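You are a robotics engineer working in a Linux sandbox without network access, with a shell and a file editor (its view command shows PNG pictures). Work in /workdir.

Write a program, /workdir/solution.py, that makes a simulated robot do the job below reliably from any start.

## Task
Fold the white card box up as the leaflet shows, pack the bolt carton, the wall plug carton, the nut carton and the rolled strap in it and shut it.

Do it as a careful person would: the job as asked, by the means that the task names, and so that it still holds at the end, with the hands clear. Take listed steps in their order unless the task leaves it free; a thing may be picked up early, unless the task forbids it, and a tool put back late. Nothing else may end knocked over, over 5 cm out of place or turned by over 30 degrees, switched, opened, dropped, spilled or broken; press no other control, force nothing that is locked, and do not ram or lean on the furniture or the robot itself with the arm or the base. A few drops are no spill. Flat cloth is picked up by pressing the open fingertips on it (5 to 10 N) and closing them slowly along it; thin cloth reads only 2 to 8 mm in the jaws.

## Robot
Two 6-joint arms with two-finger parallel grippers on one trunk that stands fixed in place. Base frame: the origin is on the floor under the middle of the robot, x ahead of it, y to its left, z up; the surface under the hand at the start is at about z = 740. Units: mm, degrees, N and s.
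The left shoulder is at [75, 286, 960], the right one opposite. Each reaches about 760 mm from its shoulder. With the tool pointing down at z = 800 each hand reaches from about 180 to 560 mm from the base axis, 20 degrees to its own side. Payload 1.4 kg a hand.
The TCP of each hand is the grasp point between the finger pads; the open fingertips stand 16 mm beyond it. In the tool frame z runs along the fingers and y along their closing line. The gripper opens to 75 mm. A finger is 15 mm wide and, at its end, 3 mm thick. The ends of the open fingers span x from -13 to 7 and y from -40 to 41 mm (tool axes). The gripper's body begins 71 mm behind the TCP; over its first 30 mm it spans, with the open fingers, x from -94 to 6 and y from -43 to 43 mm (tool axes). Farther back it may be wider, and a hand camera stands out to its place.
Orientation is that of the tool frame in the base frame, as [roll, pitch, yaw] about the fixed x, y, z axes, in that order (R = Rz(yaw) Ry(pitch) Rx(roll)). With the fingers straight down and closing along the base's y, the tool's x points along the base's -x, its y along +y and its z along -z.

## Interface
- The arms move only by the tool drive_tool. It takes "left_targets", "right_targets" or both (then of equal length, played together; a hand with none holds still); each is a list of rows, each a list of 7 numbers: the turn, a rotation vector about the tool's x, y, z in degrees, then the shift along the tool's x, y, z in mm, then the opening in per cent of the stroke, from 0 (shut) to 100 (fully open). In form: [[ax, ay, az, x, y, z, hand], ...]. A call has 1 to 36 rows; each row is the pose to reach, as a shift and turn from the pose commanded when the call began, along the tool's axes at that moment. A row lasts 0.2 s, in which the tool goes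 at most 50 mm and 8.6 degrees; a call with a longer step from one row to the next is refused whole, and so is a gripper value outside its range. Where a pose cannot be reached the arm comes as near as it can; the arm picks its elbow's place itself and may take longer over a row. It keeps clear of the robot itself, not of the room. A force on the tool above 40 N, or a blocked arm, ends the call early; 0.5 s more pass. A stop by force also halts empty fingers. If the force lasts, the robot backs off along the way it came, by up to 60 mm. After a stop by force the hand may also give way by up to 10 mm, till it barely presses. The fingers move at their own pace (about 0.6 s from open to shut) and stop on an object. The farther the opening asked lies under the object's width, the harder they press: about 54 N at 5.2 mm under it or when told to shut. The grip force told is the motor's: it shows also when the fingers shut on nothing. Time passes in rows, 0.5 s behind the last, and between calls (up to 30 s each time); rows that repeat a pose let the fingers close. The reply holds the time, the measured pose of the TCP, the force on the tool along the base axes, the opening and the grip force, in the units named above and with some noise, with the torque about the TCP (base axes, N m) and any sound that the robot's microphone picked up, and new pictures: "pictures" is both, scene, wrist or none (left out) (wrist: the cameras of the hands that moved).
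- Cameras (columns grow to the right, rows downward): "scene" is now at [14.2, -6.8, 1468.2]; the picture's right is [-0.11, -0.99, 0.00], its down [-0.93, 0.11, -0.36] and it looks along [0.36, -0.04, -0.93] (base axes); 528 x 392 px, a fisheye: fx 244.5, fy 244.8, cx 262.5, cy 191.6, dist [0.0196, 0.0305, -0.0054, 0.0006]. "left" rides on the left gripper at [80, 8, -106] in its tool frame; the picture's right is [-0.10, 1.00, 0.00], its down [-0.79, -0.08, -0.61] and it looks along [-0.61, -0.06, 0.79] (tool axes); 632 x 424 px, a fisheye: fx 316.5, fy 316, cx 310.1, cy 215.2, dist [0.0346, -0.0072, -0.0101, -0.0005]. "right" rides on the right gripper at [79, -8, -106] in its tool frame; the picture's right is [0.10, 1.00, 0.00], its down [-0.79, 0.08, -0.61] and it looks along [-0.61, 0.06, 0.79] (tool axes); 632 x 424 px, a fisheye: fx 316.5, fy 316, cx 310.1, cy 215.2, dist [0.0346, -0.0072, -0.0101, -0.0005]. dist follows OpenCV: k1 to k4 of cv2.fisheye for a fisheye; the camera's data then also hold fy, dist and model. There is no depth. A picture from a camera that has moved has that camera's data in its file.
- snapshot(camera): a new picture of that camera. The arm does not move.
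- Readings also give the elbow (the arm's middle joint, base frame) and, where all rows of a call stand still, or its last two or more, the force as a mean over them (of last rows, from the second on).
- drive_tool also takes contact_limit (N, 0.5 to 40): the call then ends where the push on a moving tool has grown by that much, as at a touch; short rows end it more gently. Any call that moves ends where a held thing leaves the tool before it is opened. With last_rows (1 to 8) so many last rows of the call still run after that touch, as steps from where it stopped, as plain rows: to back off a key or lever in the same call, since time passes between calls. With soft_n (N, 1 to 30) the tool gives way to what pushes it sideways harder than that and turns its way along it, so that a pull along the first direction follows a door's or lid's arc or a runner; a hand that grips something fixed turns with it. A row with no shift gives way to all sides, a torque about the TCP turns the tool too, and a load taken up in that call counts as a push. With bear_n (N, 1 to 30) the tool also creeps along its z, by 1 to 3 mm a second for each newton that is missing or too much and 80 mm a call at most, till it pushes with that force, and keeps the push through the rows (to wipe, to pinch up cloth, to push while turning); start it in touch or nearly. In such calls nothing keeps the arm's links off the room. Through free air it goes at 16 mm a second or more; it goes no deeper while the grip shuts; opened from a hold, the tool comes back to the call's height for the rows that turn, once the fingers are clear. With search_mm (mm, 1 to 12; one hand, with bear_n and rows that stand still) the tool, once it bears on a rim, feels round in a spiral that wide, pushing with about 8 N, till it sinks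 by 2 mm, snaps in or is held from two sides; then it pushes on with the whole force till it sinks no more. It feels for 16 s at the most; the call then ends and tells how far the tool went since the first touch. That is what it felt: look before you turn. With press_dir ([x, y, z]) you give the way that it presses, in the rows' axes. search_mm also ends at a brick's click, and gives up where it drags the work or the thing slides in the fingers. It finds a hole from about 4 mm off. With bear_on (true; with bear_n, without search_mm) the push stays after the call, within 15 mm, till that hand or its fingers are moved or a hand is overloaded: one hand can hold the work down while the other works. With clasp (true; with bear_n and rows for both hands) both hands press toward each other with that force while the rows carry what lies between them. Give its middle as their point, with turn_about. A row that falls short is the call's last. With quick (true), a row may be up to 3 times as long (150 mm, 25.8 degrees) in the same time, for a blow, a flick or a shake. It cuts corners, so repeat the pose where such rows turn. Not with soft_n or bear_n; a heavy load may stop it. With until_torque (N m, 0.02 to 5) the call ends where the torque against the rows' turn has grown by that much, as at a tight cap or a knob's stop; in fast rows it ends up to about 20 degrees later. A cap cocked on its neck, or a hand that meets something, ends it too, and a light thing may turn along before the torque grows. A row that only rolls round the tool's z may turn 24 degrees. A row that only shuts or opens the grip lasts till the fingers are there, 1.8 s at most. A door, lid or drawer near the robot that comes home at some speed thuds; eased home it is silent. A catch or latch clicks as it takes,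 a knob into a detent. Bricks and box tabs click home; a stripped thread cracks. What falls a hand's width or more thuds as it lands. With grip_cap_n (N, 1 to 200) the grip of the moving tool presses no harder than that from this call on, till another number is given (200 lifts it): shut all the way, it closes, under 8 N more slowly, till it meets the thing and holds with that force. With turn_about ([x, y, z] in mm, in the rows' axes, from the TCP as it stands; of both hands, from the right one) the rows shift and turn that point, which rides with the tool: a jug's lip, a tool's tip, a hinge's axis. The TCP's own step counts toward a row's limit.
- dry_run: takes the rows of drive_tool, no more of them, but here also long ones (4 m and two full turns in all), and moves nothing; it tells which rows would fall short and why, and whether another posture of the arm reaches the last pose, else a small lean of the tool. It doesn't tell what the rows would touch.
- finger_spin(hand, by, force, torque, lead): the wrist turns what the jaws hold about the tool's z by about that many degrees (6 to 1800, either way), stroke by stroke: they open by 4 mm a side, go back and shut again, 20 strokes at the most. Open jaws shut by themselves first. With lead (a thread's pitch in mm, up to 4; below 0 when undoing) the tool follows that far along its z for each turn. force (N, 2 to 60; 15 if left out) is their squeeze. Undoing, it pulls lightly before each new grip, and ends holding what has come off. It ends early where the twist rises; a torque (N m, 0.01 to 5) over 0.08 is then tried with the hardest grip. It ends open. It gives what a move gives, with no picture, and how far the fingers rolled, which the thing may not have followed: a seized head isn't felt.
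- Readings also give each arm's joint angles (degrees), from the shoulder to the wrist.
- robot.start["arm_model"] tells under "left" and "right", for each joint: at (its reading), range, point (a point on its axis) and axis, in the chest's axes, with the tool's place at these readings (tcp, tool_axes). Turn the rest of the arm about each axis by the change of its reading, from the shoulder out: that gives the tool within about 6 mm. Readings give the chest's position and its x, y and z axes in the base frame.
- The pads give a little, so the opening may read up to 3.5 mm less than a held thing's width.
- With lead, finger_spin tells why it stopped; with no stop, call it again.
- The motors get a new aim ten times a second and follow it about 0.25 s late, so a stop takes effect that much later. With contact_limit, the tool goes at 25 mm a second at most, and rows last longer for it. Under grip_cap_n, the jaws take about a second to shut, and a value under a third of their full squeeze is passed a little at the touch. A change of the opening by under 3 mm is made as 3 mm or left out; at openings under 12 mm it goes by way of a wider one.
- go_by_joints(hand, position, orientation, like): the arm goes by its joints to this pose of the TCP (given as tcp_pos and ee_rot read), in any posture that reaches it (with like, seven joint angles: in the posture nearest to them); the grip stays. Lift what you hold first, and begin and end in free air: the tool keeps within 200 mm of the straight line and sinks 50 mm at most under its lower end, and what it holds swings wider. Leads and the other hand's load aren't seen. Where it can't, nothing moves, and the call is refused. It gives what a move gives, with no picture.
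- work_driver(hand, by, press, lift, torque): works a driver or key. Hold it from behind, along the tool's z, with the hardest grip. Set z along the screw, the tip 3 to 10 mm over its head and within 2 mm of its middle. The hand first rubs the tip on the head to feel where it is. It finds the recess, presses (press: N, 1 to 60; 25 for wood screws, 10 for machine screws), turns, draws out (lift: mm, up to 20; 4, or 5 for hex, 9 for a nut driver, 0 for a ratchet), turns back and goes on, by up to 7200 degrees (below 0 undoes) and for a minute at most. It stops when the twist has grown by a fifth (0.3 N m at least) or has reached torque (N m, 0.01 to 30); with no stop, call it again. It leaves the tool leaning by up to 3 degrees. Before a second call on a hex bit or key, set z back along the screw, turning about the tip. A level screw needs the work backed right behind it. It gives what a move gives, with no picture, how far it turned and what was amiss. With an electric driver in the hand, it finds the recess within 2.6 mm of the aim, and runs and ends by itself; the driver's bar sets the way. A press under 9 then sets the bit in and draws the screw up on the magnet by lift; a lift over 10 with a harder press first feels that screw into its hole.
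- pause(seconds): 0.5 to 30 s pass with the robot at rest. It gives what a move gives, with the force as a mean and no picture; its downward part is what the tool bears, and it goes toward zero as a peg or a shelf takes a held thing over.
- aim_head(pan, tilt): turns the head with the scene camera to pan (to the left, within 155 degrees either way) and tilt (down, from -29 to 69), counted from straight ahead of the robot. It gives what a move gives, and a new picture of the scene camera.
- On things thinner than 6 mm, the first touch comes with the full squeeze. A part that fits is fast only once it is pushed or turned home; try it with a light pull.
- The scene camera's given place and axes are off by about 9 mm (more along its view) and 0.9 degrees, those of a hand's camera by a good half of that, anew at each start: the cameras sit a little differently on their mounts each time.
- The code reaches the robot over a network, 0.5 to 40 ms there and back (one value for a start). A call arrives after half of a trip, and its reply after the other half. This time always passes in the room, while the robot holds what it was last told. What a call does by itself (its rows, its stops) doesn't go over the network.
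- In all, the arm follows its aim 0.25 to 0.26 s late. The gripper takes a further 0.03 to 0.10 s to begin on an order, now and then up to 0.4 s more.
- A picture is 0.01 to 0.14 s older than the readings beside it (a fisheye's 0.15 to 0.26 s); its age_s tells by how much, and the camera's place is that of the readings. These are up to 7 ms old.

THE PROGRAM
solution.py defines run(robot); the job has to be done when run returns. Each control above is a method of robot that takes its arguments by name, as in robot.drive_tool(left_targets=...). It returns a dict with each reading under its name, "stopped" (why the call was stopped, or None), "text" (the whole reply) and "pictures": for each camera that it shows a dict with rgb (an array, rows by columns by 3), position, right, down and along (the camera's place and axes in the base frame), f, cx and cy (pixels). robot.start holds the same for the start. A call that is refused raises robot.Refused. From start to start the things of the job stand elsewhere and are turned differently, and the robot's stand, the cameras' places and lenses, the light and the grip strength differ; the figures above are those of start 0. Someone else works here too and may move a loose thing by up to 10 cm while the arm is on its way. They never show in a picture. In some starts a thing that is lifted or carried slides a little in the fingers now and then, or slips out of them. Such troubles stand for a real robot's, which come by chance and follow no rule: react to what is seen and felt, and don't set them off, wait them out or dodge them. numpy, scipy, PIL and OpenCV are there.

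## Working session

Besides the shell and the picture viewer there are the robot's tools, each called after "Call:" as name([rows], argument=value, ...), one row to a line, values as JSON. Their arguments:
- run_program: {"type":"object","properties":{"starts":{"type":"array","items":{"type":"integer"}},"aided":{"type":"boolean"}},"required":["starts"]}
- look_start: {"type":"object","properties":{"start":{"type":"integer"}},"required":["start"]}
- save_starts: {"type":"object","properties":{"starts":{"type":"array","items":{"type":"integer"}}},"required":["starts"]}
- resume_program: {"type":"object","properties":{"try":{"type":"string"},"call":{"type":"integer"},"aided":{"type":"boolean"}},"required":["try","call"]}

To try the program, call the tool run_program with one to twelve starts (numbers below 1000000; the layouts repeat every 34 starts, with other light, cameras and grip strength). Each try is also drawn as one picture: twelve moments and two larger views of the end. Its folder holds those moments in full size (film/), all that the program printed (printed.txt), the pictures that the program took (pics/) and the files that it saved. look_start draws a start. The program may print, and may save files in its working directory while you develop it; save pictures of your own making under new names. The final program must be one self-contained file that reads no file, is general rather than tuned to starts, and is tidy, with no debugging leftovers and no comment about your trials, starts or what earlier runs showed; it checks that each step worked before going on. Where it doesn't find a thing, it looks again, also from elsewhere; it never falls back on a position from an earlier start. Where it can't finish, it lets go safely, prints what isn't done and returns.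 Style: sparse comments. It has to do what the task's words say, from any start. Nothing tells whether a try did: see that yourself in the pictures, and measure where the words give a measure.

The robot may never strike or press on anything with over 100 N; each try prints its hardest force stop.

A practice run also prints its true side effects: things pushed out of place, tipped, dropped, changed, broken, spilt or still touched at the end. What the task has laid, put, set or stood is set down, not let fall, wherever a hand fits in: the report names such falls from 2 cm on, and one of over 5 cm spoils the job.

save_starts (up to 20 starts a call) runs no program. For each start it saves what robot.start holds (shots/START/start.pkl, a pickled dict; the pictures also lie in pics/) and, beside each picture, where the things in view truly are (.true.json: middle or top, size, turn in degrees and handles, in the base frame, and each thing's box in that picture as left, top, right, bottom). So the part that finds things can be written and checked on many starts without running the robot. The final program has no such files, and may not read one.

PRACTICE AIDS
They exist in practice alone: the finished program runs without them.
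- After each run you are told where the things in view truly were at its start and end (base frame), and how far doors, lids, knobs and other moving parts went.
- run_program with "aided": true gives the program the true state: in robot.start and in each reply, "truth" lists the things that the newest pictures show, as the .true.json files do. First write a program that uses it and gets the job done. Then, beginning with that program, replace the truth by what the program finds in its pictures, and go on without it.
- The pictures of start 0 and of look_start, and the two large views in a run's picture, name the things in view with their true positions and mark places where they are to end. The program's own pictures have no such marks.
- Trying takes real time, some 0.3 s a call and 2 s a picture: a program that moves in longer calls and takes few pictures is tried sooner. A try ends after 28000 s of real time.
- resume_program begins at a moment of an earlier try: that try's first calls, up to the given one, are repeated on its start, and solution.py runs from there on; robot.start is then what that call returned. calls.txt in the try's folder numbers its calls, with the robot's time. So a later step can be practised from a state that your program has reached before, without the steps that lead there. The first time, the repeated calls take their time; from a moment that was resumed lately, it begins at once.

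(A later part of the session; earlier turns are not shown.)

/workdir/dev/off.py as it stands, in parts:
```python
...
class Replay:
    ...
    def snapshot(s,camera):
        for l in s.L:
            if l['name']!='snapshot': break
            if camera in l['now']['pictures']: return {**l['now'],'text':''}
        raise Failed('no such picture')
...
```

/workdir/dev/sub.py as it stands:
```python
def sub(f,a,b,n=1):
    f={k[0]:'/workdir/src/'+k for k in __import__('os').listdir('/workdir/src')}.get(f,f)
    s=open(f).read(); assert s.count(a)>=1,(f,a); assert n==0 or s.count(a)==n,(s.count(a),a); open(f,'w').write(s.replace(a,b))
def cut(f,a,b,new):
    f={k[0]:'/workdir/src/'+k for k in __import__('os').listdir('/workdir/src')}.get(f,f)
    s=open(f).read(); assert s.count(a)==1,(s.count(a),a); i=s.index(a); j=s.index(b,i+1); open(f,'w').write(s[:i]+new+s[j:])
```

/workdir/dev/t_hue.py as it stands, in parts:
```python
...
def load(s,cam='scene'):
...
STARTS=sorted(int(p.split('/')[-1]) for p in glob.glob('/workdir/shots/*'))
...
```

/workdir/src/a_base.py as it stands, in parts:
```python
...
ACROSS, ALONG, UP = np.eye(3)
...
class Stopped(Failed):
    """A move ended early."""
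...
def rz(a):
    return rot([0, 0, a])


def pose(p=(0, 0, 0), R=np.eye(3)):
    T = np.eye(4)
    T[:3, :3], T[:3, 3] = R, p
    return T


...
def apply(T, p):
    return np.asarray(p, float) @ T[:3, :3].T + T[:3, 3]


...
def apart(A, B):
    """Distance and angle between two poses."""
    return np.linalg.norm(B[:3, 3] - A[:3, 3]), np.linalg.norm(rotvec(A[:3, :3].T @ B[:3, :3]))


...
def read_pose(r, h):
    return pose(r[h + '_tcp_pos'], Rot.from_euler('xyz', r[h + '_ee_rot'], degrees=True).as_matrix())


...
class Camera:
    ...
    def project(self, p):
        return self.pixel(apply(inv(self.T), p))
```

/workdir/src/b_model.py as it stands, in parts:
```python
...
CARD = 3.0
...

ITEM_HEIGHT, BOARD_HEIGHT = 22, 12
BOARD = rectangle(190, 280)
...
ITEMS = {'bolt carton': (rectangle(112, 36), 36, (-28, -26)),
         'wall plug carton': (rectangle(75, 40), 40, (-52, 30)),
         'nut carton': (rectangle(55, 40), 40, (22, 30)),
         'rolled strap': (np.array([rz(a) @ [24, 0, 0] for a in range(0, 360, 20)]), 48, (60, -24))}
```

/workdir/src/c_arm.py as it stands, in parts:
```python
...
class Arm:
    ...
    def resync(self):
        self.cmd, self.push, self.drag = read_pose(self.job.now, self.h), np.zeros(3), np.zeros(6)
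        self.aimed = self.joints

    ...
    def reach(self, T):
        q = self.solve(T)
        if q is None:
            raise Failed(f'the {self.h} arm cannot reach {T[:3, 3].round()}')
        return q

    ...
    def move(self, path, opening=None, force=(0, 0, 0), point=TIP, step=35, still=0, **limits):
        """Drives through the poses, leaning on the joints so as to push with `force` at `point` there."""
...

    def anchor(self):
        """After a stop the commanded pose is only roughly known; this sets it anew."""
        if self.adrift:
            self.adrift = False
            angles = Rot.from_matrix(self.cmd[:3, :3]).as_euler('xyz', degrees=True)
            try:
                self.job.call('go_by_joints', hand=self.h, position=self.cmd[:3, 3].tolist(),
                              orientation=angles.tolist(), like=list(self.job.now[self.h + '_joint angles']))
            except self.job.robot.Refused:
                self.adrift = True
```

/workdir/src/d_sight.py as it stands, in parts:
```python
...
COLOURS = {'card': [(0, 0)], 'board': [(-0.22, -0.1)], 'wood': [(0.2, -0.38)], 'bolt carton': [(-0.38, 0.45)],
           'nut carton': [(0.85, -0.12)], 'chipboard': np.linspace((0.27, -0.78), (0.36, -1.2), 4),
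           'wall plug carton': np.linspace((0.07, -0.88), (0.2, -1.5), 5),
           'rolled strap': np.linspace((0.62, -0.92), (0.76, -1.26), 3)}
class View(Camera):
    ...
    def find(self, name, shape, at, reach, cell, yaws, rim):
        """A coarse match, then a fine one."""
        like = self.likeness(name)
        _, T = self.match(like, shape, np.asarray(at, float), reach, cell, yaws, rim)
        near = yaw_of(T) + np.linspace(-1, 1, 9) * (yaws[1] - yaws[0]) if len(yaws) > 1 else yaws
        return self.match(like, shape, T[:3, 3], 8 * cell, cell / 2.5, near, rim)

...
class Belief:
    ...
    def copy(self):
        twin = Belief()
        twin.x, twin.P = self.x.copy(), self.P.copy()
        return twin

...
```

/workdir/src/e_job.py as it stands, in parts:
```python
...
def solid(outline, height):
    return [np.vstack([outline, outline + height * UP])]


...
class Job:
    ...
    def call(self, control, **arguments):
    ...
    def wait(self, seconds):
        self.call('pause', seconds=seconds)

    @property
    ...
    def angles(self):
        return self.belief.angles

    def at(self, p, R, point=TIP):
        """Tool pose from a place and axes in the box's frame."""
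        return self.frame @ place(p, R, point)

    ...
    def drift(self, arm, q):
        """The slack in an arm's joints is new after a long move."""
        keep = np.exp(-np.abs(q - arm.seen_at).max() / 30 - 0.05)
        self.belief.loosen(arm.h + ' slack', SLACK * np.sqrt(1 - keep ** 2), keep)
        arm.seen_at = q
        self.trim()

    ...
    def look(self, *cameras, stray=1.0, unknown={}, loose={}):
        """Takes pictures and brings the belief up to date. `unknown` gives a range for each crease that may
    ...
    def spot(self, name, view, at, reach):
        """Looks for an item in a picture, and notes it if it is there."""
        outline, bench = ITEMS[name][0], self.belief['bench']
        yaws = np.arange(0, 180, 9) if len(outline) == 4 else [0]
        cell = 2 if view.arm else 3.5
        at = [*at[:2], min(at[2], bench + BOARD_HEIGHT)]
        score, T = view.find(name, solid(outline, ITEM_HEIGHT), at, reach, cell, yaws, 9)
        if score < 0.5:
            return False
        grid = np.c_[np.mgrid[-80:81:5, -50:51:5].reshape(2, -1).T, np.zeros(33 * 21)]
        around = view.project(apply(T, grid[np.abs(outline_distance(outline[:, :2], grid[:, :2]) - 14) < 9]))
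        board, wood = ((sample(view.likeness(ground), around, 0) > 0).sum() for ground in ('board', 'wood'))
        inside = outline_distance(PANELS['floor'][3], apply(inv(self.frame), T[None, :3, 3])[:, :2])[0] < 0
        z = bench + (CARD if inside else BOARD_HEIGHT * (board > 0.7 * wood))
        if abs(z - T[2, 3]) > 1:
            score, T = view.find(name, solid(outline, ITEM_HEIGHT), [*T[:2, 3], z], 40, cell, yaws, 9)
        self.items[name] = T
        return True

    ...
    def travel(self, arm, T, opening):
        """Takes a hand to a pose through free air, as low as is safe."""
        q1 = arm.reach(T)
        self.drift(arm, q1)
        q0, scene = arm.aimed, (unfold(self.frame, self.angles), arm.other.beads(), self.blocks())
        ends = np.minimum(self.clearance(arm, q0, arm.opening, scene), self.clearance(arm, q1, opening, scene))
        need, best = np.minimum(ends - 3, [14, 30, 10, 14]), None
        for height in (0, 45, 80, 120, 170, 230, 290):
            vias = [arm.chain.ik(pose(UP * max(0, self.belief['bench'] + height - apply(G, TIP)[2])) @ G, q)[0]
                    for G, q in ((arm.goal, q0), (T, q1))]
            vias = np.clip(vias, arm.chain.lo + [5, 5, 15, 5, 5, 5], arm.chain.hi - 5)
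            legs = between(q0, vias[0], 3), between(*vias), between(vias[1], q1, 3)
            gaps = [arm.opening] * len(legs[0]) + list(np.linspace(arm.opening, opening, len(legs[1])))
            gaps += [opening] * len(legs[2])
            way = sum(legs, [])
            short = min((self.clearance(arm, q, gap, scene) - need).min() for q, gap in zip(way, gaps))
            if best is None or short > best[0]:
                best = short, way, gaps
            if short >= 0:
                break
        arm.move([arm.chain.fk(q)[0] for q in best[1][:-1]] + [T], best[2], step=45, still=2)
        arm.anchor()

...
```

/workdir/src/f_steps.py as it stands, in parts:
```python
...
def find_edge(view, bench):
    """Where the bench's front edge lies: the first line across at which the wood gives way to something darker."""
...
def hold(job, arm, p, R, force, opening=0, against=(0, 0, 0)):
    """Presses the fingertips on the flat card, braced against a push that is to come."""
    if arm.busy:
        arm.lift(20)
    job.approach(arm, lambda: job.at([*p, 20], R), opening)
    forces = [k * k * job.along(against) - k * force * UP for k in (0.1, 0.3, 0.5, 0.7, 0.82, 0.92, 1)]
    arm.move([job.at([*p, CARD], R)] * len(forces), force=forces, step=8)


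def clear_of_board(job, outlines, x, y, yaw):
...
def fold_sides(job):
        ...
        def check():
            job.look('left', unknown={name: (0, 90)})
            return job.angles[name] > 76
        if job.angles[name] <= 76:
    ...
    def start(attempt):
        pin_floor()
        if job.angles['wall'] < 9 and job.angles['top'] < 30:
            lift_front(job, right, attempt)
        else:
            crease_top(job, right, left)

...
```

```bash
cd /workdir; cat dev/t_spot.py; cat dev/mk.sh; cat dev/sm.py; ls dev
```

```text
"""Scores of the items in the saved starts and in logged pictures."""
import sys
sys.path.insert(0,'/workdir/dev')
from t_hue import *
res={}
def test(key,v,name,t,tag):
    outline=ITEMS[name][0]; yaws=np.arange(0,180,9) if len(outline)==4 else [0]
    c=np.array(t['centre'])-11*UP
    s,T=v.find(name,solid(outline,ITEM_HEIGHT),c+[40,-30,0],150 if not v.arm else 110,2 if v.arm else 3.5,yaws,9)
    res.setdefault((key,name),[]).append((s,np.linalg.norm(T[:2,3]-c[:2]),tag))
for s in STARTS:
    job,v,things=load(s)
    for name in ITEMS:
        t=things.get(name)
        if t:
            uv=v.project(apply(pose(t['centre'],rz(t['yaw'])),ITEMS[name][0]*1.3))
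            if sample(v.hidden,uv,1).max()<.5: test('start',v,name,t,s)
for d in sorted(sum([glob.glob(f'/workdir/runs/{r}_start*') for r in ('078','080','087','092')],[])):
    log,looks=pickle.load(open(d+'/log.pkl','rb')); white=looks[-1]['after'][0]['white']
    for a in log:
        if a['name']=='snapshot' and a['at'].split('<')[0] in ('view',) and any(k in a['at'] for k in ('hover','take_stock<prepare','check<pack')):
            cam,pic=list(a['now']['pictures'].items())[0]
            v=View(pic,None); v.hidden=np.zeros(v.grey.shape,np.float32); v.white=white[cam]; v.arm=cam!='scene'
            ts=[t for t in a['now']['truth'] if t['name'] in ITEMS]
            if cam!='scene' and ts: ts=[min(ts,key=lambda t:np.linalg.norm(np.array(t['centre'][:2])-a['tool']['right'][:2,3]))]
            for t in ts: test(cam,v,t['name'],t,(d.split('/')[-1],a['n']))
for k,r in sorted(res.items()):
    x=np.array([a[:2] for a in r]); o=np.argsort(x[:,0])[:3]
    print(k,len(r),'score',np.percentile(x[:,0],[0,5,50]),'err max',x[:,1].max().round(),[(round(r[i][0],2),r[i][2]) for i in o if r[i][0]<.62])
#!/bin/sh
# mk.sh [until] [run step] : development build
cd /workdir; cat src/?_*.py dev/hooks.py > solution.py
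echo "UNTIL = '$1'" >> solution.py
if [ -n "$2" ]; then r=$(basename $(ls -d runs/$2* | head -1)); echo "RESUME = ('$r', '$3')" >> solution.py; python3 -c "
import pickle; print('resume', '$r', pickle.load(open('runs/$r/state.pkl','rb'))['$3'][0])"; else echo "RESUME = None" >> solution.py; fi
echo "WATCH = '$4'" >> solution.py; python3 -c "import solution"
"""sm.py RUN : per start, the number of acts of each kind and odd notes."""
import sys,glob,pickle,collections,re,os
usual={'check<drag_blank<prepare':2,'check<fold_sides':4,'check<fold_ears':4,'started<fold_front':2,'locked<fold_front':1,'check<fold_back':1,'check<fold_wings':2,'check<fold_flap':1,'tucked<close<shut':1,'is_shut<shut':1}
for d in sorted(glob.glob(f'/workdir/runs/{sys.argv[1]}_start*')):
    if not os.path.exists(d+'/notes.txt'): print(d,'no notes'); continue
    N=open(d+'/notes.txt').read().splitlines()
    c=collections.OrderedDict()
    for l in N:
        m=re.match(r'\[\d+\] (\S+) (\w+ q |spot)',l)
        if m and not m[1].startswith(('approach','calibrate','take_stock')): c[m[1]]=c.get(m[1],0)+1
    print(os.path.basename(d),' '.join(f'{k}:{v}' for k,v in c.items() if k in usual and v!=usual[k] or 'pack' in k and '<' in k))
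    for l in N:
        if 'FAILED' in l or '*' in l and len(sys.argv)>2 or 'stop' in l or 'thud' in l: print('   ',l[:170])
arm.py
base.py
bel0.pkl
cal.pkl
devbot.py
devlib.py
exp.sh
exp0.py
exp1.py
exp10.py
exp11.py
exp12.py
exp13.py
exp14.py
exp15.py
exp16.py
exp17.py
exp18.py
exp19.py
exp2.py
exp20.py
exp21.py
exp22.py
exp23.py
exp3.py
exp4.py
exp5.py
exp6.py
exp7.py
exp8.py
exp9.py
fake.py
fits0.pkl
hooks.py
hsearch.py
layouts.pkl
lg.py
lib1.py
lib2.py
lib3.py
lib4.py
lib5.py
m_starts.py
mk.sh
model.py
off.py
plan.py
pv.py
show.py
sight.py
sm.py
sub.py
t_arm.py
t_cal.py
t_cal2.py
t_cal3.py
t_cmd.py
t_col.py
t_find.py
t_fit0.py
t_fr.py
t_fr2.py
t_grip.py
t_h1.py
t_hold.py
t_hue.py
t_hue2.py
t_k.py
t_kin.py
t_lay.py
t_p1.py
t_p2.py
t_pk.py
t_r1.py
t_reach.py
t_rect.py
t_sh.py
t_spot.py
t_tip.py
t_v1.py
t_v2.py
t_v3.py
t_w.py
t_w2.py
t_w3.py
t_w4.py
t_w5.py
t_w6.py
t_w7.py
vt.py
vt2.py
```

```bash
cd /workdir; cat dev/t_hue.py | head -50; cat dev/t_hue2.py | head -50; cat dev/hooks.py
```

```text
import sys,pickle,glob,json
sys.path.insert(0,'/workdir')
from solution import *
import solution
np.set_printoptions(precision=2)
def load(s,cam='scene'):
    start=pickle.load(open(f'/workdir/shots/{s}/start.pkl','rb'))
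    class R:
        pass
    R.start=start; R.snapshot=staticmethod(lambda camera: dict(pictures=start['pictures'],text=''))
    job=real_job(R); D.out=open('/dev/null','w')
    view=job.view(cam)
    things={t['name']:t for t in json.load(open(f'/workdir/shots/{s}/pics/000_{cam}.true.json'))['things']}
    return job,view,things
STARTS=sorted(int(p.split('/')[-1]) for p in glob.glob('/workdir/shots/*'))
if __name__=='__main__':
    data={}
    for s in STARTS:
        job,v,things=load(s)
        h=v.hue-v.white
        for name,t in things.items():
            if name in ITEMS or name in ('duster','wax pad','wax tin'):
                cx,cy=(np.array(t['box'][:2])+t['box'][2:])//2 if 'box' in t else v.project(np.array(t['centre'])).astype(int)
                sl=np.s_[cy-3:cy+3,cx-3:cx+4]
                if v.hidden[sl].any() or h[sl].size==0: continue
                data.setdefault(name,[]).append((s,*np.median(h[sl].reshape(-1,2),0),np.median(v.rgb[sl].max(2))))
        # wall and bench
        for name,pts in (('wall',[(900,y,z) for y in range(-300,100,20) for z in (800,850,900)]),('bench',[(700,y,740) for y in range(-100,60,10)])):
            uv=v.project(np.array(pts,float)); ok=sample(v.hidden,uv,1)<.5
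            if ok.sum()>5: data.setdefault(name,[]).append((s,*[np.median(sample(h[...,k],uv[ok],0)) for k in (0,1)],np.median(sample(v.rgb.max(2),uv[ok],0))))
    pickle.dump(data,open('/tmp/hue.pkl','wb'))
    im=np.full((900,900,3),255,np.uint8)
    cols={'bolt carton':(255,0,0),'wall plug carton':(0,190,220),'nut carton':(0,0,255),'rolled strap':(0,120,255),'duster':(0,140,0),'wax pad':(200,0,200),'wax tin':(90,90,90),'wall':(0,0,0),'bench':(150,150,0)}
    px=lambda a,b:(int(300+a*400),int(250-b*350))
    for k,v in data.items():
        x=np.array(v); print(k,len(x),np.percentile(x[:,1:],[2,50,98],0).T.tolist().__repr__()[:0],np.percentile(x[:,1:],[2,50,98],0).T.round(2).tolist())
        for r in x: cv2.circle(im,px(r[1],r[2]),3,cols[k],-1)
        cv2.putText(im,k,px(*np.median(x[:,1:3],0)+[.08,0]),0,.5,cols[k])
    for k,c in COLOURS.items(): cv2.drawMarker(im,px(*c),(0,0,0),0,20,2)
    cv2.imwrite('/workdir/pics/m.png',im)
import sys
sys.path.insert(0,'/workdir/dev')
from t_hue import *
im=np.full((700,700,3),255,np.uint8); px=lambda a,b:(int(100+a*600),int(-100-b*420))
tiles=[]
for d in sorted(sum([glob.glob(f'/workdir/runs/{r}_start*') for r in ('078','080','087','092')],[])):
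    log,looks=pickle.load(open(d+'/log.pkl','rb')); white=looks[-1]['after'][0]['white']
    for a in log:
        if a['name']=='snapshot' and any(k in a['at'] for k in ('hover','check<pack')):
            cam,pic=list(a['now']['pictures'].items())[0]
            if cam=='scene': continue
            v=View(pic,None); v.hidden=np.zeros(v.grey.shape,np.float32); v.white=white[cam]; v.arm=True
            for t in a['now']['truth']:
                if t['name'] in ('wall plug carton','rolled strap') and np.linalg.norm(np.array(t['centre'][:2])-a['tool']['right'][:2,3])<50:
                    name=t['name']; s,T=v.find(name,solid(ITEMS[name][0],22),np.array(t['centre'])-11*UP,60,2,np.arange(0,180,9),9)
                    g=np.c_[np.mgrid[-15:16:5,-15:16:5].reshape(2,-1).T,np.full(49,22)]
                    uv=v.project(apply(T,g)); h=np.c_[[sample((v.hue-v.white)[...,k],uv,0) for k in (0,1)]].T
                    col=(0,190,220) if name[0]=='w' else (0,100,255)
                    for r in h[::4]: cv2.circle(im,px(*r),1,col,-1)
                    cv2.circle(im,px(*np.median(h,0)),3,(0,0,255) if s<.6 else (0,150,0),-1)
                    if (d[-11:],a['n']) in (('087_start57',295),('078_start37',304)):
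                        print(white); tiles+=[np.hstack([v.rgb[...,::-1],np.dstack([v.likeness(name)*127+128]*3).astype(np.uint8)])]
for k,c in COLOURS.items():
    for p in c: cv2.drawMarker(im,px(*p),(0,0,0),0,20,2)
t=np.vstack(tiles); t=cv2.resize(t,(int(t.shape[1]*700/t.shape[0]),700))
cv2.imwrite('/workdir/pics/m.png',np.hstack([im,t]))


# ---- development hooks
import pickle, os, copy, time, traceback, sys
np.set_printoptions(suppress=True, linewidth=220, precision=1)
SHORT = {'left side': 'near side', 'right side': 'far side', 'left front ear': 'near front ear', 'right front ear': 'far front ear', 'left back ear': 'near back ear', 'right back ear': 'far back ear', 'front wall': 'wall', 'wall top': 'top', 'inner wall': 'inner', 'back wall': 'back', 'lid': 'lid', 'lid flap': 'flap', 'left lid wing': 'near wing', 'right lid wing': 'far wing'}
def abbr(k): return k if ' ' not in k else ''.join(w[0] for w in k.split())
WATCH = ''
class D: n = 0; log = []; out = None; truth = {}; box = None; things = {}; shown = {}; looks = []; marks = {}; fresh = set()
def note(*a):
    D.out.write(f'[{D.n}] ' + ' '.join(str(x) for x in a) + '\n'); D.out.flush()
def where(skip=2):
    f, names = sys._getframe(skip), []
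    while f and f.f_code.co_name not in ('run', 'dev_run'):
        if f.f_code.co_name not in ('<lambda>', 'insist', 'look', 'call', 'send', 'move', 'play', 'act') and not f.f_code.co_name.startswith('dev_'): names.append(f.f_code.co_name)
        f = f.f_back
    return '<'.join(names[:3])
def freeze(job):
    s = {k: v for k, v in job.__dict__.items() if k not in ('robot', 'arms', 'left', 'right', 'views', 'belief', 'now')}
    s['now'] = {k: v for k, v in job.now.items() if k not in ('pictures', 'truth')}
    return copy.deepcopy((s, job.belief.x, job.belief.P, [{k: v for k, v in a.__dict__.items() if k not in ('job', 'chain')} for a in job.arms], D.truth, D.box, D.things))
def thaw(state, robot):
    s, x, P, arms, D.truth, D.box, D.things = copy.deepcopy(state)
    class R: start = s['now']
    job = Job(R); job.robot = robot; job.__dict__.update(s); job.belief.x, job.belief.P = x, P
    for a, d in zip(job.arms, arms): a.__dict__.update(d)
    return job
_call, _look, _spot, _rows, _travel, _send = Job.call, Job.look, Job.spot, Arm.rows, Job.travel, Arm.send
def dev_call(job, control, **k):
    r = _call(job, control, **k); D.n += 1
    for t in r.get('truth', []) if r.get('pictures') else []:
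        if 'now' in t: D.truth[SHORT.get(t['name'][15:], t['name'])] = t['now']; D.fresh.add(SHORT.get(t['name'][15:]))
        elif t['name'] == 'white card box':
            G = pose(t['centre'], rz(t['yaw']) @ rx(t['tilt'])) @ pose([0, 0, -1.5]) @ inv(turn(PIVOT, ACROSS, t['tilt'])); D.box = np.array([*G[:2, 3], t['yaw'], t['tilt']])
        else: D.things[t['name']] = t
    for l in r['text'].split('\n'):
        if 'out of reach' in l or l.startswith(('heard', 'stopped')): note('  !!', where(), l[:150])
    if r.get('stopped') == 'stopped by force': note('  !!', where(), 'late stop', r.get('stops so far'))
    D.log.append(dict(n=D.n, name=control, at=where(), now={k: v for k, v in r.items() if k not in ('text',)}, cmd={a.h: a.cmd for a in job.arms}, want={a.h: a.goal for a in job.arms}, tool={a.h: a.tool for a in job.arms}, push={a.h: a.push for a in job.arms}, frame=job.frame, opening={a.h: a.opening for a in job.arms}))
    if WATCH and control == 'drive_tool' and where().split('<')[0] == WATCH.split(':')[0]:
        for c in WATCH.split(':')[1:]: dev_call(job, 'snapshot', camera=c)
    return r
def dev_look(job, *cams, **k):
    state, n0 = freeze(job), D.n; D.fresh = set(); t = time.time()
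    job.views = []
    try: _look(job, *cams, **k)
    finally:
        D.looks.append(dict(n0=n0, n=D.n, state=state, cams=cams, args=k, after=freeze(job), at=where()))
        report(job, ''.join(v.name[0] for v in job.views))
_view = Job.view
def dev_view(job, c):
    v = _view(job, c); job.views = getattr(job, 'views', [])[-3:] + [v]; return v
Job.view = dev_view
def report(job, cams):
    b = job.belief; q = b.judge(job.views); est = np.r_[b['box'], b['tilt']]; bits = []
    for name in NAMES[1:]:
        tr = D.truth.get(name) if name in D.fresh else None
        if abs(b[name] - D.shown.get(name, 0)) > 2.5 or tr is not None and abs(tr - b[name]) > 4:
            bits.append(f'{abbr(name)}={b[name]:.0f}' + (f'({tr:.0f})' + '*' * int(abs(tr - b[name]) > 6) if tr is not None else '')); D.shown[name] = b[name]
    note(where(3), cams, 'q %.0f %.2f' % q, est.round().astype(int), 'err', (est - D.box) if D.box is not None else '', *bits)
def dev_spot(job, name, view, at, reach):
    ok = _spot(job, name, view, at, reach); t = D.things.get(name); T = job.items.get(name)
    note(where(), 'spot', name, view.name, ok and T[:3, 3].round(), ok and t and ('err', T[:3, 3] + 11 * UP - t['centre'], round((yaw_of(T) - t['yaw'] + 90) % 180 - 90), 'tilt', t.get('tilt')))
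    return ok
def dev_rows(arm, *a):
    rows = _rows(arm, *a); worst = np.full(5, 999.); other = arm.other.beads(); q = arm.readings; blocks = arm.job.blocks(); held = [b for n, b in zip([0] * (len(blocks) - len(arm.job.items)) + list(arm.job.items), blocks) if not n or not any(k in where() for k in ('carry', 'pull', 'shut', 'close'))]
    for G, gap in rows[::2] + rows[-1:]:
        q, _ = arm.chain.ik(G, q); balls = arm_beads(arm.chain, q + arm.zero, gap)
        worst = np.minimum(worst, [q[2], bead_gap(balls, other), min((q - arm.chain.lo).min(), (arm.chain.hi - q).min()), plate_gap(balls), block_gap(balls, held)])
    if (worst < [30, 15, 1, 4, 3]).any(): note('  LOW elbow/gap/limit/plate/block', where(), arm.h, worst, q)
    return rows
Job.call, Job.look, Job.spot, Arm.rows = dev_call, dev_look, dev_spot, dev_rows
def save():
    pickle.dump(D.marks, open('state.pkl', 'wb')); pickle.dump((D.log, D.looks), open('log.pkl', 'wb'))
real_run, real_job = run, Job
class Until(Exception): pass
def run(robot):
    global Job, STEPS
    D.out = open('notes.txt', 'w'); first = 0; D.n, D.log, D.looks, D.truth, D.box, D.things, D.shown, D.marks = 0, [], [], {}, None, {}, {}, {}
    all_steps = STEPS; names = [s.__name__ for s, _ in STEPS]
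    if RESUME:
        D.marks = pickle.load(open(f'/workdir/runs/{RESUME[0]}/state.pkl', 'rb')); first = names.index(RESUME[1])
        D.n, state = D.marks[RESUME[1]]; job = thaw(state, robot); D.marks = {k: v for k, v in D.marks.items() if k in names[:first]}
        Job = lambda robot: job
    def wrap(step):
        def dev_run(job):
            D.marks.setdefault(step.__name__, (D.n, freeze(job))); note('==', step.__name__, 'clock', job.now['clock'])
            if step.__name__ == UNTIL: raise Until
            try: step(job)
            except Exception as e:
                note('FAILED', repr(e), '' if isinstance(e, Failed) else traceback.format_exc()); print('FAILED in', step.__name__, repr(e)); raise
            if step.__name__ == 'shut': print('all steps done'); note('DONE')
        return dev_run
    STEPS = [(wrap(s), w) for s, w in all_steps[first:]]
    try: real_run(robot)
    except Until: pass
    except Exception: note('FAILED', traceback.format_exc()); print('CRASH')
    finally: Job, STEPS = real_job, all_steps
    save()
```

```bash
cd /workdir; python3 - <<'E'
exec(open('dev/sub.py').read())
sub('src/d_sight.py',"""'chipboard': np.linspace((0.27, -0.78), (0.36, -1.2), 4),
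           'wall plug carton': np.linspace((0.07, -0.88), (0.2, -1.5), 5),""","""'chipboard': [(0.27, -0.78), (0.36, -0.87)],
           'wall plug carton': np.linspace((0.07, -0.88), (0.24, -1.5), 5),""")
E
sh dev/mk.sh; time python3 dev/t_spot.py | cut -c1-260
```

```text
('right', 'bolt carton') 85 score [0.66 0.75 0.86] err max 24.0 []
('right', 'nut carton') 71 score [0.82 0.84 0.92] err max 27.0 []
('right', 'rolled strap') 96 score [0.68 0.75 0.87] err max 33.0 []
('right', 'wall plug carton') 74 score [0.7  0.81 0.9 ] err max 24.0 []
('scene', 'bolt carton') 29 score [0.69 0.71 0.75] err max 32.0 []
('scene', 'nut carton') 29 score [0.74 0.77 0.82] err max 27.0 []
('scene', 'rolled strap') 29 score [0.52 0.55 0.63] err max 27.0 [(0.52, ('087_start52', 73)), (0.55, ('080_start70', 55)), (0.56, ('080_start81', 55))]
('scene', 'wall plug carton') 29 score [0.79 0.8  0.82] err max 31.0 []
('start', 'bolt carton') 59 score [0.64 0.72 0.77] err max 44.0 []
('start', 'nut carton') 65 score [0.67 0.77 0.81] err max 50.0 []
('start', 'rolled strap') 68 score [0.44 0.56 0.64] err max 51.0 [(0.44, 1035), (0.54, 28), (0.55, 19)]
('start', 'wall plug carton') 50 score [0.7  0.8  0.83] err max 45.0 []
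real	0m35.179s
user	0m34.030s
sys	0m1.179s
```

```bash
cd /workdir; cat > dev/t_false.py <<'E'
"""Best false match of each item, with the true item hidden."""
import sys
sys.path.insert(0,'/workdir/dev')
from t_hue import *
res={}; far=[]
for s in STARTS:
    job,v,things=load(s)
    h0=v.hidden.copy()
    try: edge=find_edge(v,740)
    except Exception: edge=np.nan
    for name in ITEMS:
        t=things.get(name)
        if not t: continue
        far.append((t['centre'][0]-edge,t['centre'][0],edge))
        v.hidden=h0.copy()
        uv=v.project(apply(pose(t['centre'],rz(t['yaw'])),np.vstack([ITEMS[name][0]*1.25+[0,0,14],ITEMS[name][0]*1.25-[0,0,14]])))
        cv2.fillConvexPoly(v.hidden,cv2.convexHull(np.int32(uv)),1)
        outline=ITEMS[name][0]; yaws=np.arange(0,180,9) if len(outline)==4 else [0]
        sc,T=v.find(name,solid(outline,ITEM_HEIGHT),np.array(t['centre'])-11*UP,420,3.5,yaws,9)
        res.setdefault(name,[]).append((sc,T[0,3]-edge,T[1,3],s))
for k,r in res.items():
    r=np.array(r); print(k,len(r),np.percentile(r[:,0],[50,90,100])); print(r[np.argsort(-r[:,0])[:6]].round(2).tolist())
print(np.nanpercentile(np.array(far),[0,5,50,95,100],axis=0))
E
time python3 dev/t_false.py | cut -c1-300
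```

```text
bolt carton 94 [0.27 0.3  0.51]
[[0.51, 196.5, -108.5, 1006.0], [0.36, 175.9, -217.9, 17.0], [0.36, 157.2, -226.8, 1016.0], [0.35, 238.0, -141.0, 21.0], [0.34, 233.1, -120.0, 1007.0], [0.32, 200.0, -168.0, 20.0]]
wall plug carton 94 [0.44 0.56 0.59]
[[0.59, 558.3, 78.0, 1057.0], [0.59, 546.9, -52.5, 1027.0], [0.59, 547.0, -41.4, 15.0], [0.59, 535.0, -65.4, 1025.0], [0.58, 545.0, -6.5, 1042.0], [0.57, 549.8, -55.3, 1037.0]]
nut carton 94 [0.32 0.37 0.54]
[[0.54, 336.0, -144.7, 1006.0], [0.41, 173.0, -247.9, 30.0], [0.41, 344.4, -208.4, 20.0], [0.39, 177.6, -176.1, 1024.0], [0.39, 101.5, -554.2, 24.0], [0.39, 100.1, -497.1, 1016.0]]
rolled strap 94 [0.26 0.36 0.51]
[[0.51, 399.6, -76.5, 1006.0], [0.42, 412.9, -133.9, 20.0], [0.39, 111.4, -418.2, 14.0], [0.38, 99.8, -509.2, 1050.0], [0.37, 108.4, -495.1, 1027.0], [0.37, 100.5, -554.4, 24.0]]
[[ 54.   277.   181.  ]
 [ 90.   349.   211.  ]
 [241.   516.   277.  ]
 [388.25 662.   349.  ]
 [454.   710.   367.  ]]
real	0m22.201s
user	0m21.601s
sys	0m0.767s
```

```bash
cd /workdir; python3 - <<'E'
exec(open('dev/sub.py').read())
sub('src/e_job.py',"""        self.call('pause', seconds=seconds)
""","""        if self.call('pause', seconds=seconds)['stopped']:
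            for arm in self.arms:
                arm.resync()
                arm.adrift = True
            raise Stopped('an arm was stopped by force')
""")
sub('src/e_job.py',"""        if score < 0.5:
            return False
""","""        if score < 0.5 or T[0, 3] > self.edge + BENCH_DEPTH:
            return False
""")
sub('src/b_model.py',"""ITEM_HEIGHT, BOARD_HEIGHT = 22, 12""","""ITEM_HEIGHT, BOARD_HEIGHT, BENCH_DEPTH = 22, 12, 510""")
sub('src/e_job.py',"""        q1 = arm.reach(T)
        self.drift(arm, q1)
""","""        arm.verify()
        q1 = arm.reach(T)
        self.drift(arm, q1)
""")
sub('src/c_arm.py',"""    def anchor(self):
""","""    def verify(self):
        \"\"\"A free arm that lies far from its command has been stopped between two calls.\"\"\"
        shift, angle = apart(self.cmd, read_pose(self.job.now, self.h))
        if not self.busy and (shift > 22 or angle > 4):
            self.resync()
            self.adrift = True

    def anchor(self):
""")
sub('src/f_steps.py',"""    arm.move([job.at([*p, CARD], R)] * len(forces), force=forces, step=8)
""","""    arm.move([job.at([*p, CARD], R)] * len(forces), force=forces, step=8)
    job.wait(0.5)
""")
sub('src/f_steps.py',"""            job.look('left', unknown={name: (0, 90)})
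""","""            job.look('left', unknown={name: (0, 50 if job.angles[name] < 14 else 90)})
""")
E
grep -n "stopped" runs/09[3-9]_start206/notes.txt runs/100_start206/notes.txt runs/10[12]_start40/notes.txt | cut -c1-220 | head -20; ls runs/091_start211 runs/091_start211/pics | head -30; ls runs/091_start211/pics | tail -12; tail -30 runs/091_start211/calls.txt | cut -c1-200
```

```text
runs/101_start40/notes.txt:1:[90]   !! exp stopped in row 9 (right hand): the force on the tool passed its limit at 40 N (the readings are from after the stop); the commanded pose is now the me
runs/101_start40/notes.txt:2:[119]   !! exp stopped in row 8 (right hand): the force on the tool passed its limit at 40 N (the readings are from after the stop); the commanded pose is now the me
runs/102_start40/notes.txt:1:[175]   !! exp stopped in row 9 (right hand): the force on the tool passed its limit at 40 N (the readings are from after the stop); the commanded pose is now the me
runs/102_start40/notes.txt:83:[309]   !! exp stopped in row 9 (right hand): the force on the tool passed its limit at 40 N (the readings are from after the stop); the commanded pose is now the me
runs/091_start211:
calls.txt
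film
film.png
pics
printed.txt
solution.py

runs/091_start211/pics:
000_left.json
000_left.png
000_right.json
000_right.png
000_scene.json
000_scene.png
004_scene.json
004_scene.png
006_scene.json
006_scene.png
007_scene.json
007_scene.png
009_left.json
009_left.png
010_left.json
010_left.png
013_left.json
013_left.png
014_left.json
014_left.png
017_left.json
410_right.json
410_right.png
411_scene.json
411_scene.png
416_right.json
416_right.png
417_scene.json
417_scene.png
421_scene.json
421_scene.png
423_left.json
423_left.png
352 787.3 s drive_tool
353 791.0 s drive_tool
354 792.6 s drive_tool
355 794.1 s drive_tool
356 794.1 s snapshot
357 794.1 s snapshot
358 800.3 s drive_tool
359 801.6 s drive_tool
360 805.9 s drive_tool
361 808.2 s drive_tool
362 809.0 s drive_tool
363 812.9 s drive_tool
364 814.2 s drive_tool
365 817.8 s drive_tool
366 817.8 s snapshot
367 817.9 s snapshot
368 819.1 s drive_tool
369 823.0 s drive_tool
370 823.9 s drive_tool
371 826.4 s drive_tool
372 826.4 s snapshot
373 826.5 s snapshot
374 829.5 s drive_tool
375 830.6 s drive_tool
376 836.4 s drive_tool
377 836.5 s snapshot
378 844.0 s drive_tool
379 844.0 s snapshot
380 848.8 s drive_tool
381 850.3 s drive_toolgrep: runs/09[3-9]_start206/notes.txt: No such file or directory
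grep: runs/100_start206/notes.txt: No such file or directory
```

```bash
cd /workdir; tail -50 runs/091_start211/calls.txt | awk '{printf "%s:%s:%s  ", $1,$2,$4}'; ls runs/091_start211/pics/*.png | tail -16 | xargs -n1 basename | tr '\n' ' '; ls runs/091_start211/film; python3 - <<'E'
import cv2,glob,numpy as np
fs=sorted(glob.glob('/workdir/runs/091_start211/pics/*.png'))[-6:]
ims=[cv2.resize(cv2.imread(f),(632,424)) for f in fs]
for im,f in zip(ims,fs): cv2.putText(im,f.split('/')[-1],(10,25),0,.7,(0,255,255),2)
cv2.imwrite('/workdir/pics/m.png',np.vstack([np.hstack(ims[i:i+2]) for i in (0,2,4)]))
E
```

```text
332:743.6:snapshot  333:747.8:drive_tool  334:749.1:drive_tool  335:750.8:drive_tool  336:750.8:snapshot  337:755.1:drive_tool  338:755.1:snapshot  339:758.6:drive_tool  340:760.6:drive_tool  341:761.9:drive_tool  342:769.7:drive_tool  343:771.6:drive_tool  344:771.6:snapshot  345:775.9:drive_tool  346:777.4:drive_tool  347:779.1:drive_tool  348:779.1:snapshot  349:782.6:drive_tool  350:782.6:snapshot  351:785.8:drive_tool  352:787.3:drive_tool  353:791.0:drive_tool  354:792.6:drive_tool  355:794.1:drive_tool  356:794.1:snapshot  357:794.1:snapshot  358:800.3:drive_tool  359:801.6:drive_tool  360:805.9:drive_tool  361:808.2:drive_tool  362:809.0:drive_tool  363:812.9:drive_tool  364:814.2:drive_tool  365:817.8:drive_tool  366:817.8:snapshot  367:817.9:snapshot  368:819.1:drive_tool  369:823.0:drive_tool  370:823.9:drive_tool  371:826.4:drive_tool  372:826.4:snapshot  373:826.5:snapshot  374:829.5:drive_tool  375:830.6:drive_tool  376:836.4:drive_tool  377:836.5:snapshot  378:844.0:drive_tool  379:844.0:snapshot  380:848.8:drive_tool  381:850.3:drive_tool  367_right.png 369_right.png 375_right.png 379_right.png 381_right.png 388_right.png 392_right.png 394_right.png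 400_right.png 401_scene.png 410_right.png 411_scene.png 416_right.png 417_scene.png 421_scene.png 423_left.png 00_0s.png
01_35s.png
02_105s.png
03_152s.png
04_240s.png
05_382s.png
06_521s.png
07_585s.png
08_645s.png
09_651s.png
10_794s.png
11_850s.png
```

View /workdir/pics/m.png

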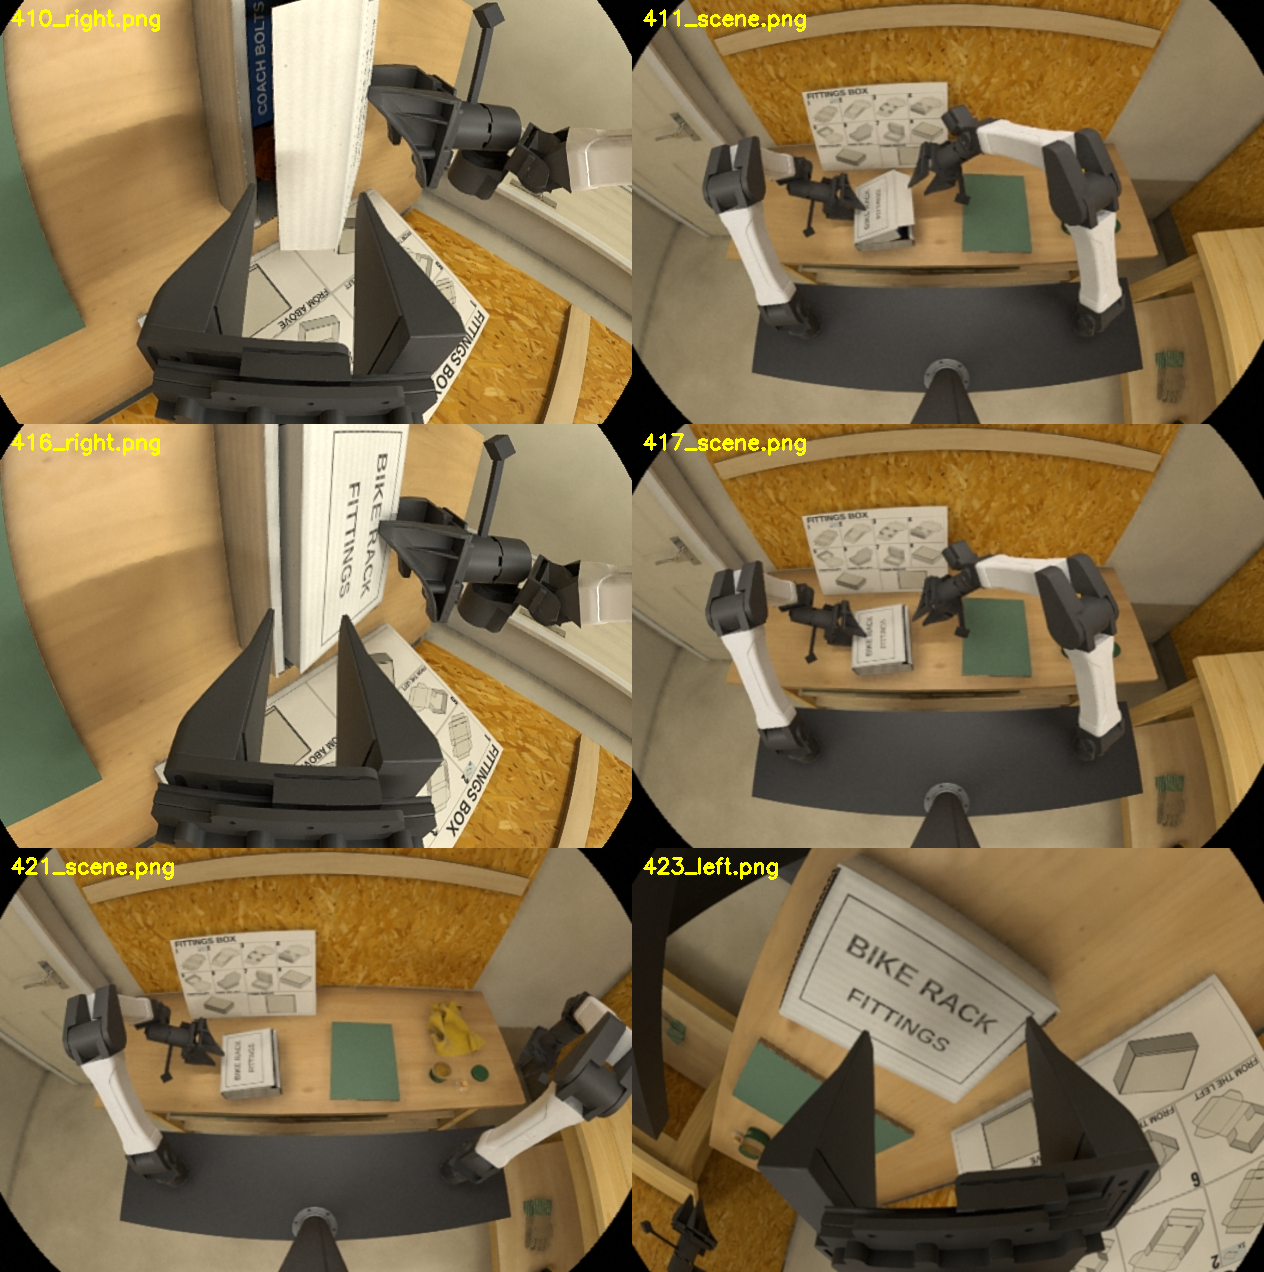

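```bash
cd /workdir; python3 - <<'E'
import cv2,glob,numpy as np
fs=sorted(glob.glob('/workdir/runs/091_start211/pics/*.png'))[-12:-6]
ims=[cv2.resize(cv2.imread(f),(632,424)) for f in fs]
for im,f in zip(ims,fs): cv2.putText(im,f.split('/')[-1],(10,25),0,.7,(0,255,255),2)
cv2.imwrite('/workdir/pics/m.png',np.vstack([np.hstack(ims[i:i+2]) for i in (0,2,4)]))
E
```

```text
(no output)
```

View /workdir/pics/m.png

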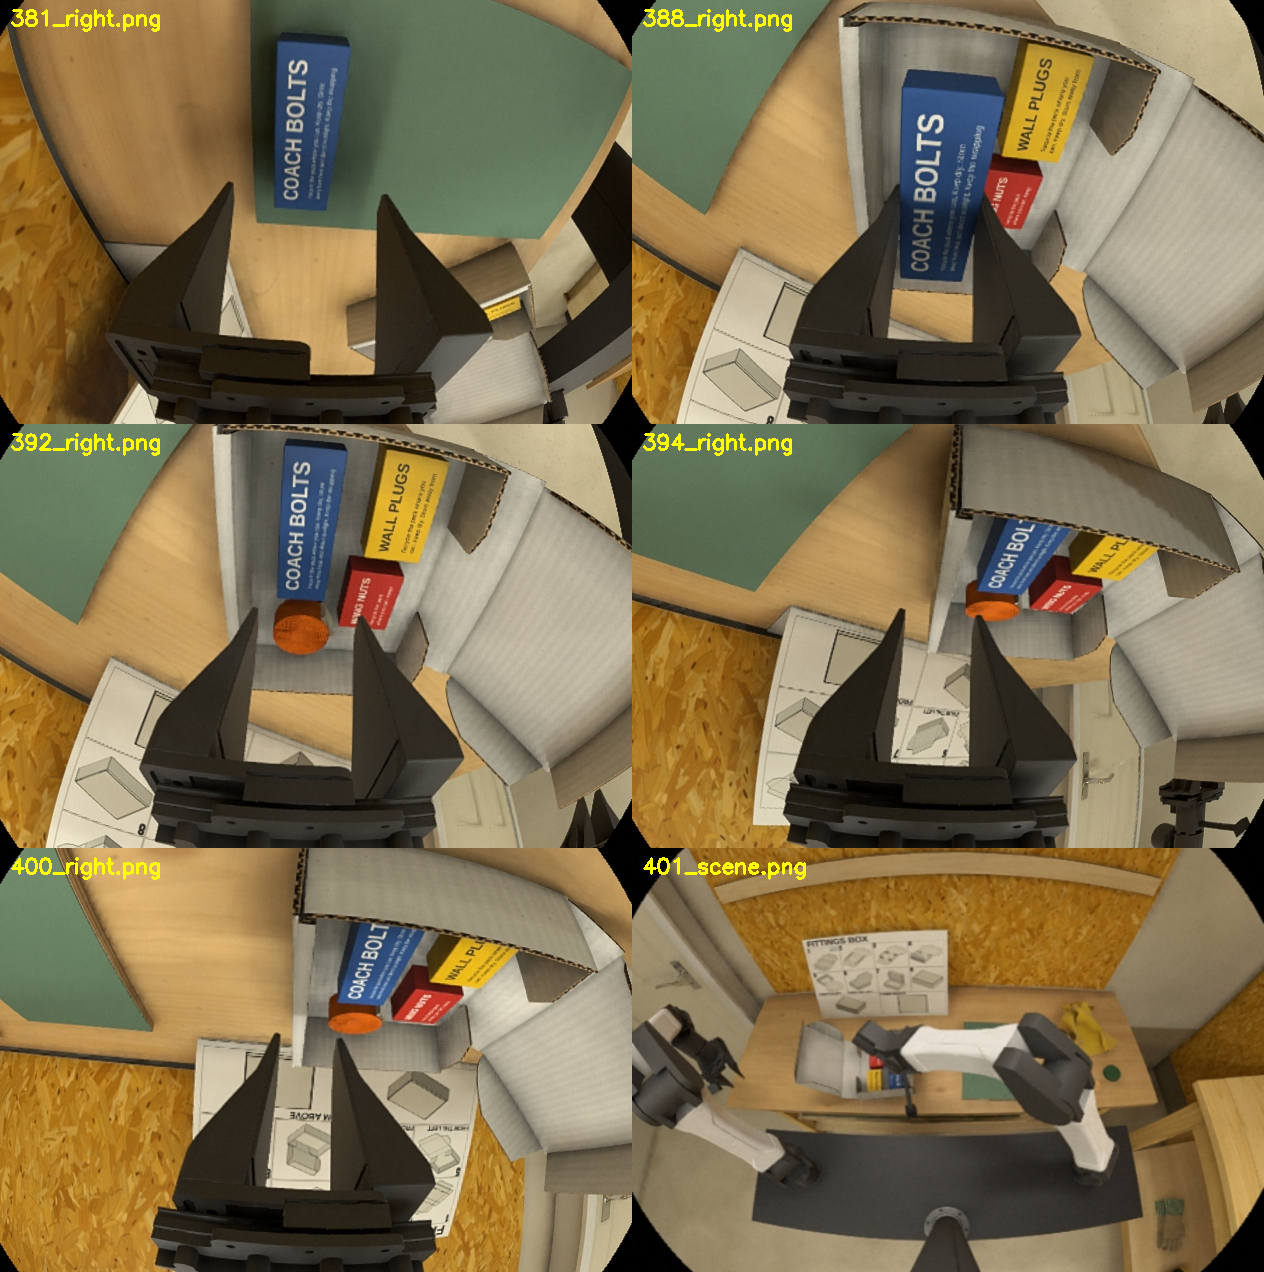

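```bash
cd /workdir; cat > solution.py <<'E'
import numpy as np
def show(r, tag):
    out = {t['name'][15:]: round(t['now'], 1) for t in r.get('truth', []) if 'now' in t}
    print(tag, {k: v for k, v in out.items() if k in ('back wall', 'lid', 'lid flap', 'left lid wing', 'right lid wing', 'left side', 'right side', 'front wall', 'inner wall')})
    print('   ', [(t['name'], t['centre'], t.get('yaw')) for t in r.get('truth', []) if 'now' not in t and ('carton' in t['name'] or 'strap' in t['name'] or 'box' in t['name'])])
def run(robot):
    show(robot.start, 'start')
    print({k: v for k, v in robot.start.items() if 'tcp' in k or 'force' in k or 'open' in k})
    show(robot.snapshot(camera='scene'), 'scene')
    show(robot.snapshot(camera='right'), 'right')
E
sed -n 365,381p runs/091_start211/calls.txt | tr '\n' ';'
```

```text
365 817.8 s drive_tool;366 817.8 s snapshot;367 817.9 s snapshot;368 819.1 s drive_tool;369 823.0 s drive_tool;370 823.9 s drive_tool;371 826.4 s drive_tool;372 826.4 s snapshot;373 826.5 s snapshot;374 829.5 s drive_tool;375 830.6 s drive_tool;376 836.4 s drive_tool;377 836.5 s snapshot;378 844.0 s drive_tool;379 844.0 s snapshot;380 848.8 s drive_tool;381 850.3 s drive_tool;
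```

Call:
resume_program(try="091_start211", call=374, aided=true)

```text
start 211: the program crashed; ended at 829 s after 0 calls; force stops 0; side effects: fittings box back is still touched; fittings box lid is still touched; picture: runs/106_start211/film.png
truly, at the start (base frame, mm): white card box middle [402.0, 169.0, 741.0], turned -14.0 degrees; bolt carton middle [536.0, -152.0, 763.0], turned -93.0 degrees; white card box inside top [402.0, 171.0, 743.0], turned -14.0 degrees; wall plug carton middle [462.0, -168.0, 763.0], turned -93.0 degrees; nut carton middle [393.0, -114.0, 763.0], turned -93.0 degrees; rolled strap middle [328.0, -185.0, 763.0], turned -93.0 degrees; white card box front wall middle [376.0, 69.0, 741.0], turned to -0.0 degrees (shut 90.0, open 0.0); white card box wall top middle [368.0, 40.0, 741.0], turned to -0.0 degrees (shut 90.0, open 0.0); white card box left front ear middle [252.0, 102.0, 741.0], turned to -0.0 degrees (shut 90.0, open 0.0); white card box inner wall middle [361.0, 12.0, 741.0], turned to -0.0 degrees (shut 90.0, open 0.0); wax pad middle [330.0, -438.0, 750.0], turned -90.0 degrees; white card box left side middle [277.0, 201.0, 741.0], turned to -0.0 degrees (shut 90.0, open 0.0); wax tin lid middle [370.0, -510.0, 746.0], turned -90.0 degrees; wax tin middle [370.0, -365.0, 761.0], turned -90.0 degrees; white card box right front ear middle [500.0, 38.0, 741.0], turned to -0.0 degrees (shut 90.0, open 0.0); white card box right side middle [526.0, 137.0, 741.0], turned to 0.0 degrees (shut 90.0, open 0.0)
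truly, at the end (base frame, mm): white card box middle [406.0, 172.0, 741.0], turned 6.0 degrees; bolt carton middle [378.0, 140.0, 754.0], turned -173.0 degrees; white card box inside top [406.0, 174.0, 743.0], turned 6.0 degrees; wall plug carton middle [348.0, 197.0, 754.0], turned -173.0 degrees; nut carton middle [425.0, 200.0, 754.0], turned -175.0 degrees; rolled strap middle [471.0, 155.0, 754.0], turned -146.0 degrees; white card box back wall middle [398.0, 249.0, 768.0], turned to 87.2 degrees (shut 90.0, open 0.0); white card box lid middle [406.0, 180.0, 802.0], turned to 87.0 degrees (shut 90.0, open 0.0); white card box left back ear middle [326.0, 237.0, 768.0], turned to 89.4 degrees (shut 90.0, open 0.0); white card box wall top middle [415.0, 99.0, 795.0], turned to 86.1 degrees (shut 90.0, open 0.0); white card box lid flap middle [414.0, 108.0, 787.0], turned to 91.3 degrees (shut 90.0, open 0.0); white card box front wall middle [415.0, 96.0, 768.0], turned to 89.5 degrees (shut 90.0, open 0.0); white card box inner wall middle [414.0, 103.0, 769.0], turned to 93.1 degrees (shut 90.0, open 0.0); white card box left lid wing middle [309.0, 164.0, 782.0], turned to 87.8 degrees (shut 90.0, open 0.0); white card box right lid wing middle [503.0, 185.0, 782.0], turned to 87.8 degrees (shut 90.0, open 0.0); white card box left side middle [305.0, 161.0, 768.0], turned to 89.0 degrees (shut 90.0, open 0.0)
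truly, parts that move: white card box front wall turns from 90 (shut) to 0 (open) degrees: -0 at the start, -4.3 to 90.5 on the way, 89.5 at the end; white card box wall top turns from 90 (shut) to 0 (open) degrees: -0 at the start, -0.1 to 97.2 on the way, 86.1 at the end; white card box left front ear turns from 90 (shut) to 0 (open) degrees: -0 at the start, -4.6 to 151.8 on the way, 89.6 at the end; white card box inner wall turns from 90 (shut) to 0 (open) degrees: -0 at the start, -0 to 109.6 on the way, 93.1 at the end; white card box left side turns from 90 (shut) to 0 (open) degrees: -0 at the start, -0 to 136.9 on the way, 89 at the end; white card box right front ear turns from 90 (shut) to 0 (open) degrees: -0 at the start, -14.2 to 151.7 on the way, 89.6 at the end; white card box right side turns from 90 (shut) to 0 (open) degrees: 0 at the start, 0 to 141.5 on the way, 89.1 at the end; white card box left lid wing turns from 90 (shut) to 0 (open) degrees: 0 at the start, 0 to 145.1 on the way, 87.8 at the end
start {'back wall': 87.2, 'lid': 87.0, 'lid flap': 91.3, 'front wall': 89.5, 'inner wall': 93.1, 'left lid wing': 87.8, 'right lid wing': 87.8}
Traceback (most recent call last):
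  File "solution.py", line 7, in run
    show(robot.start, 'start')
    ~~~~^^^^^^^^^^^^^^^^^^^^^^
  File "solution.py", line 5, in show
    print('   ', [(t['name'], t['centre'], t.get('yaw')) for t in r.get('truth', []) if 'now' not in t and ('carton' in t['name'] or 'strap' in t['name'] or 'box' in t['name'])])
                              ~^^^^^^^^^^
KeyError: 'centre'
```

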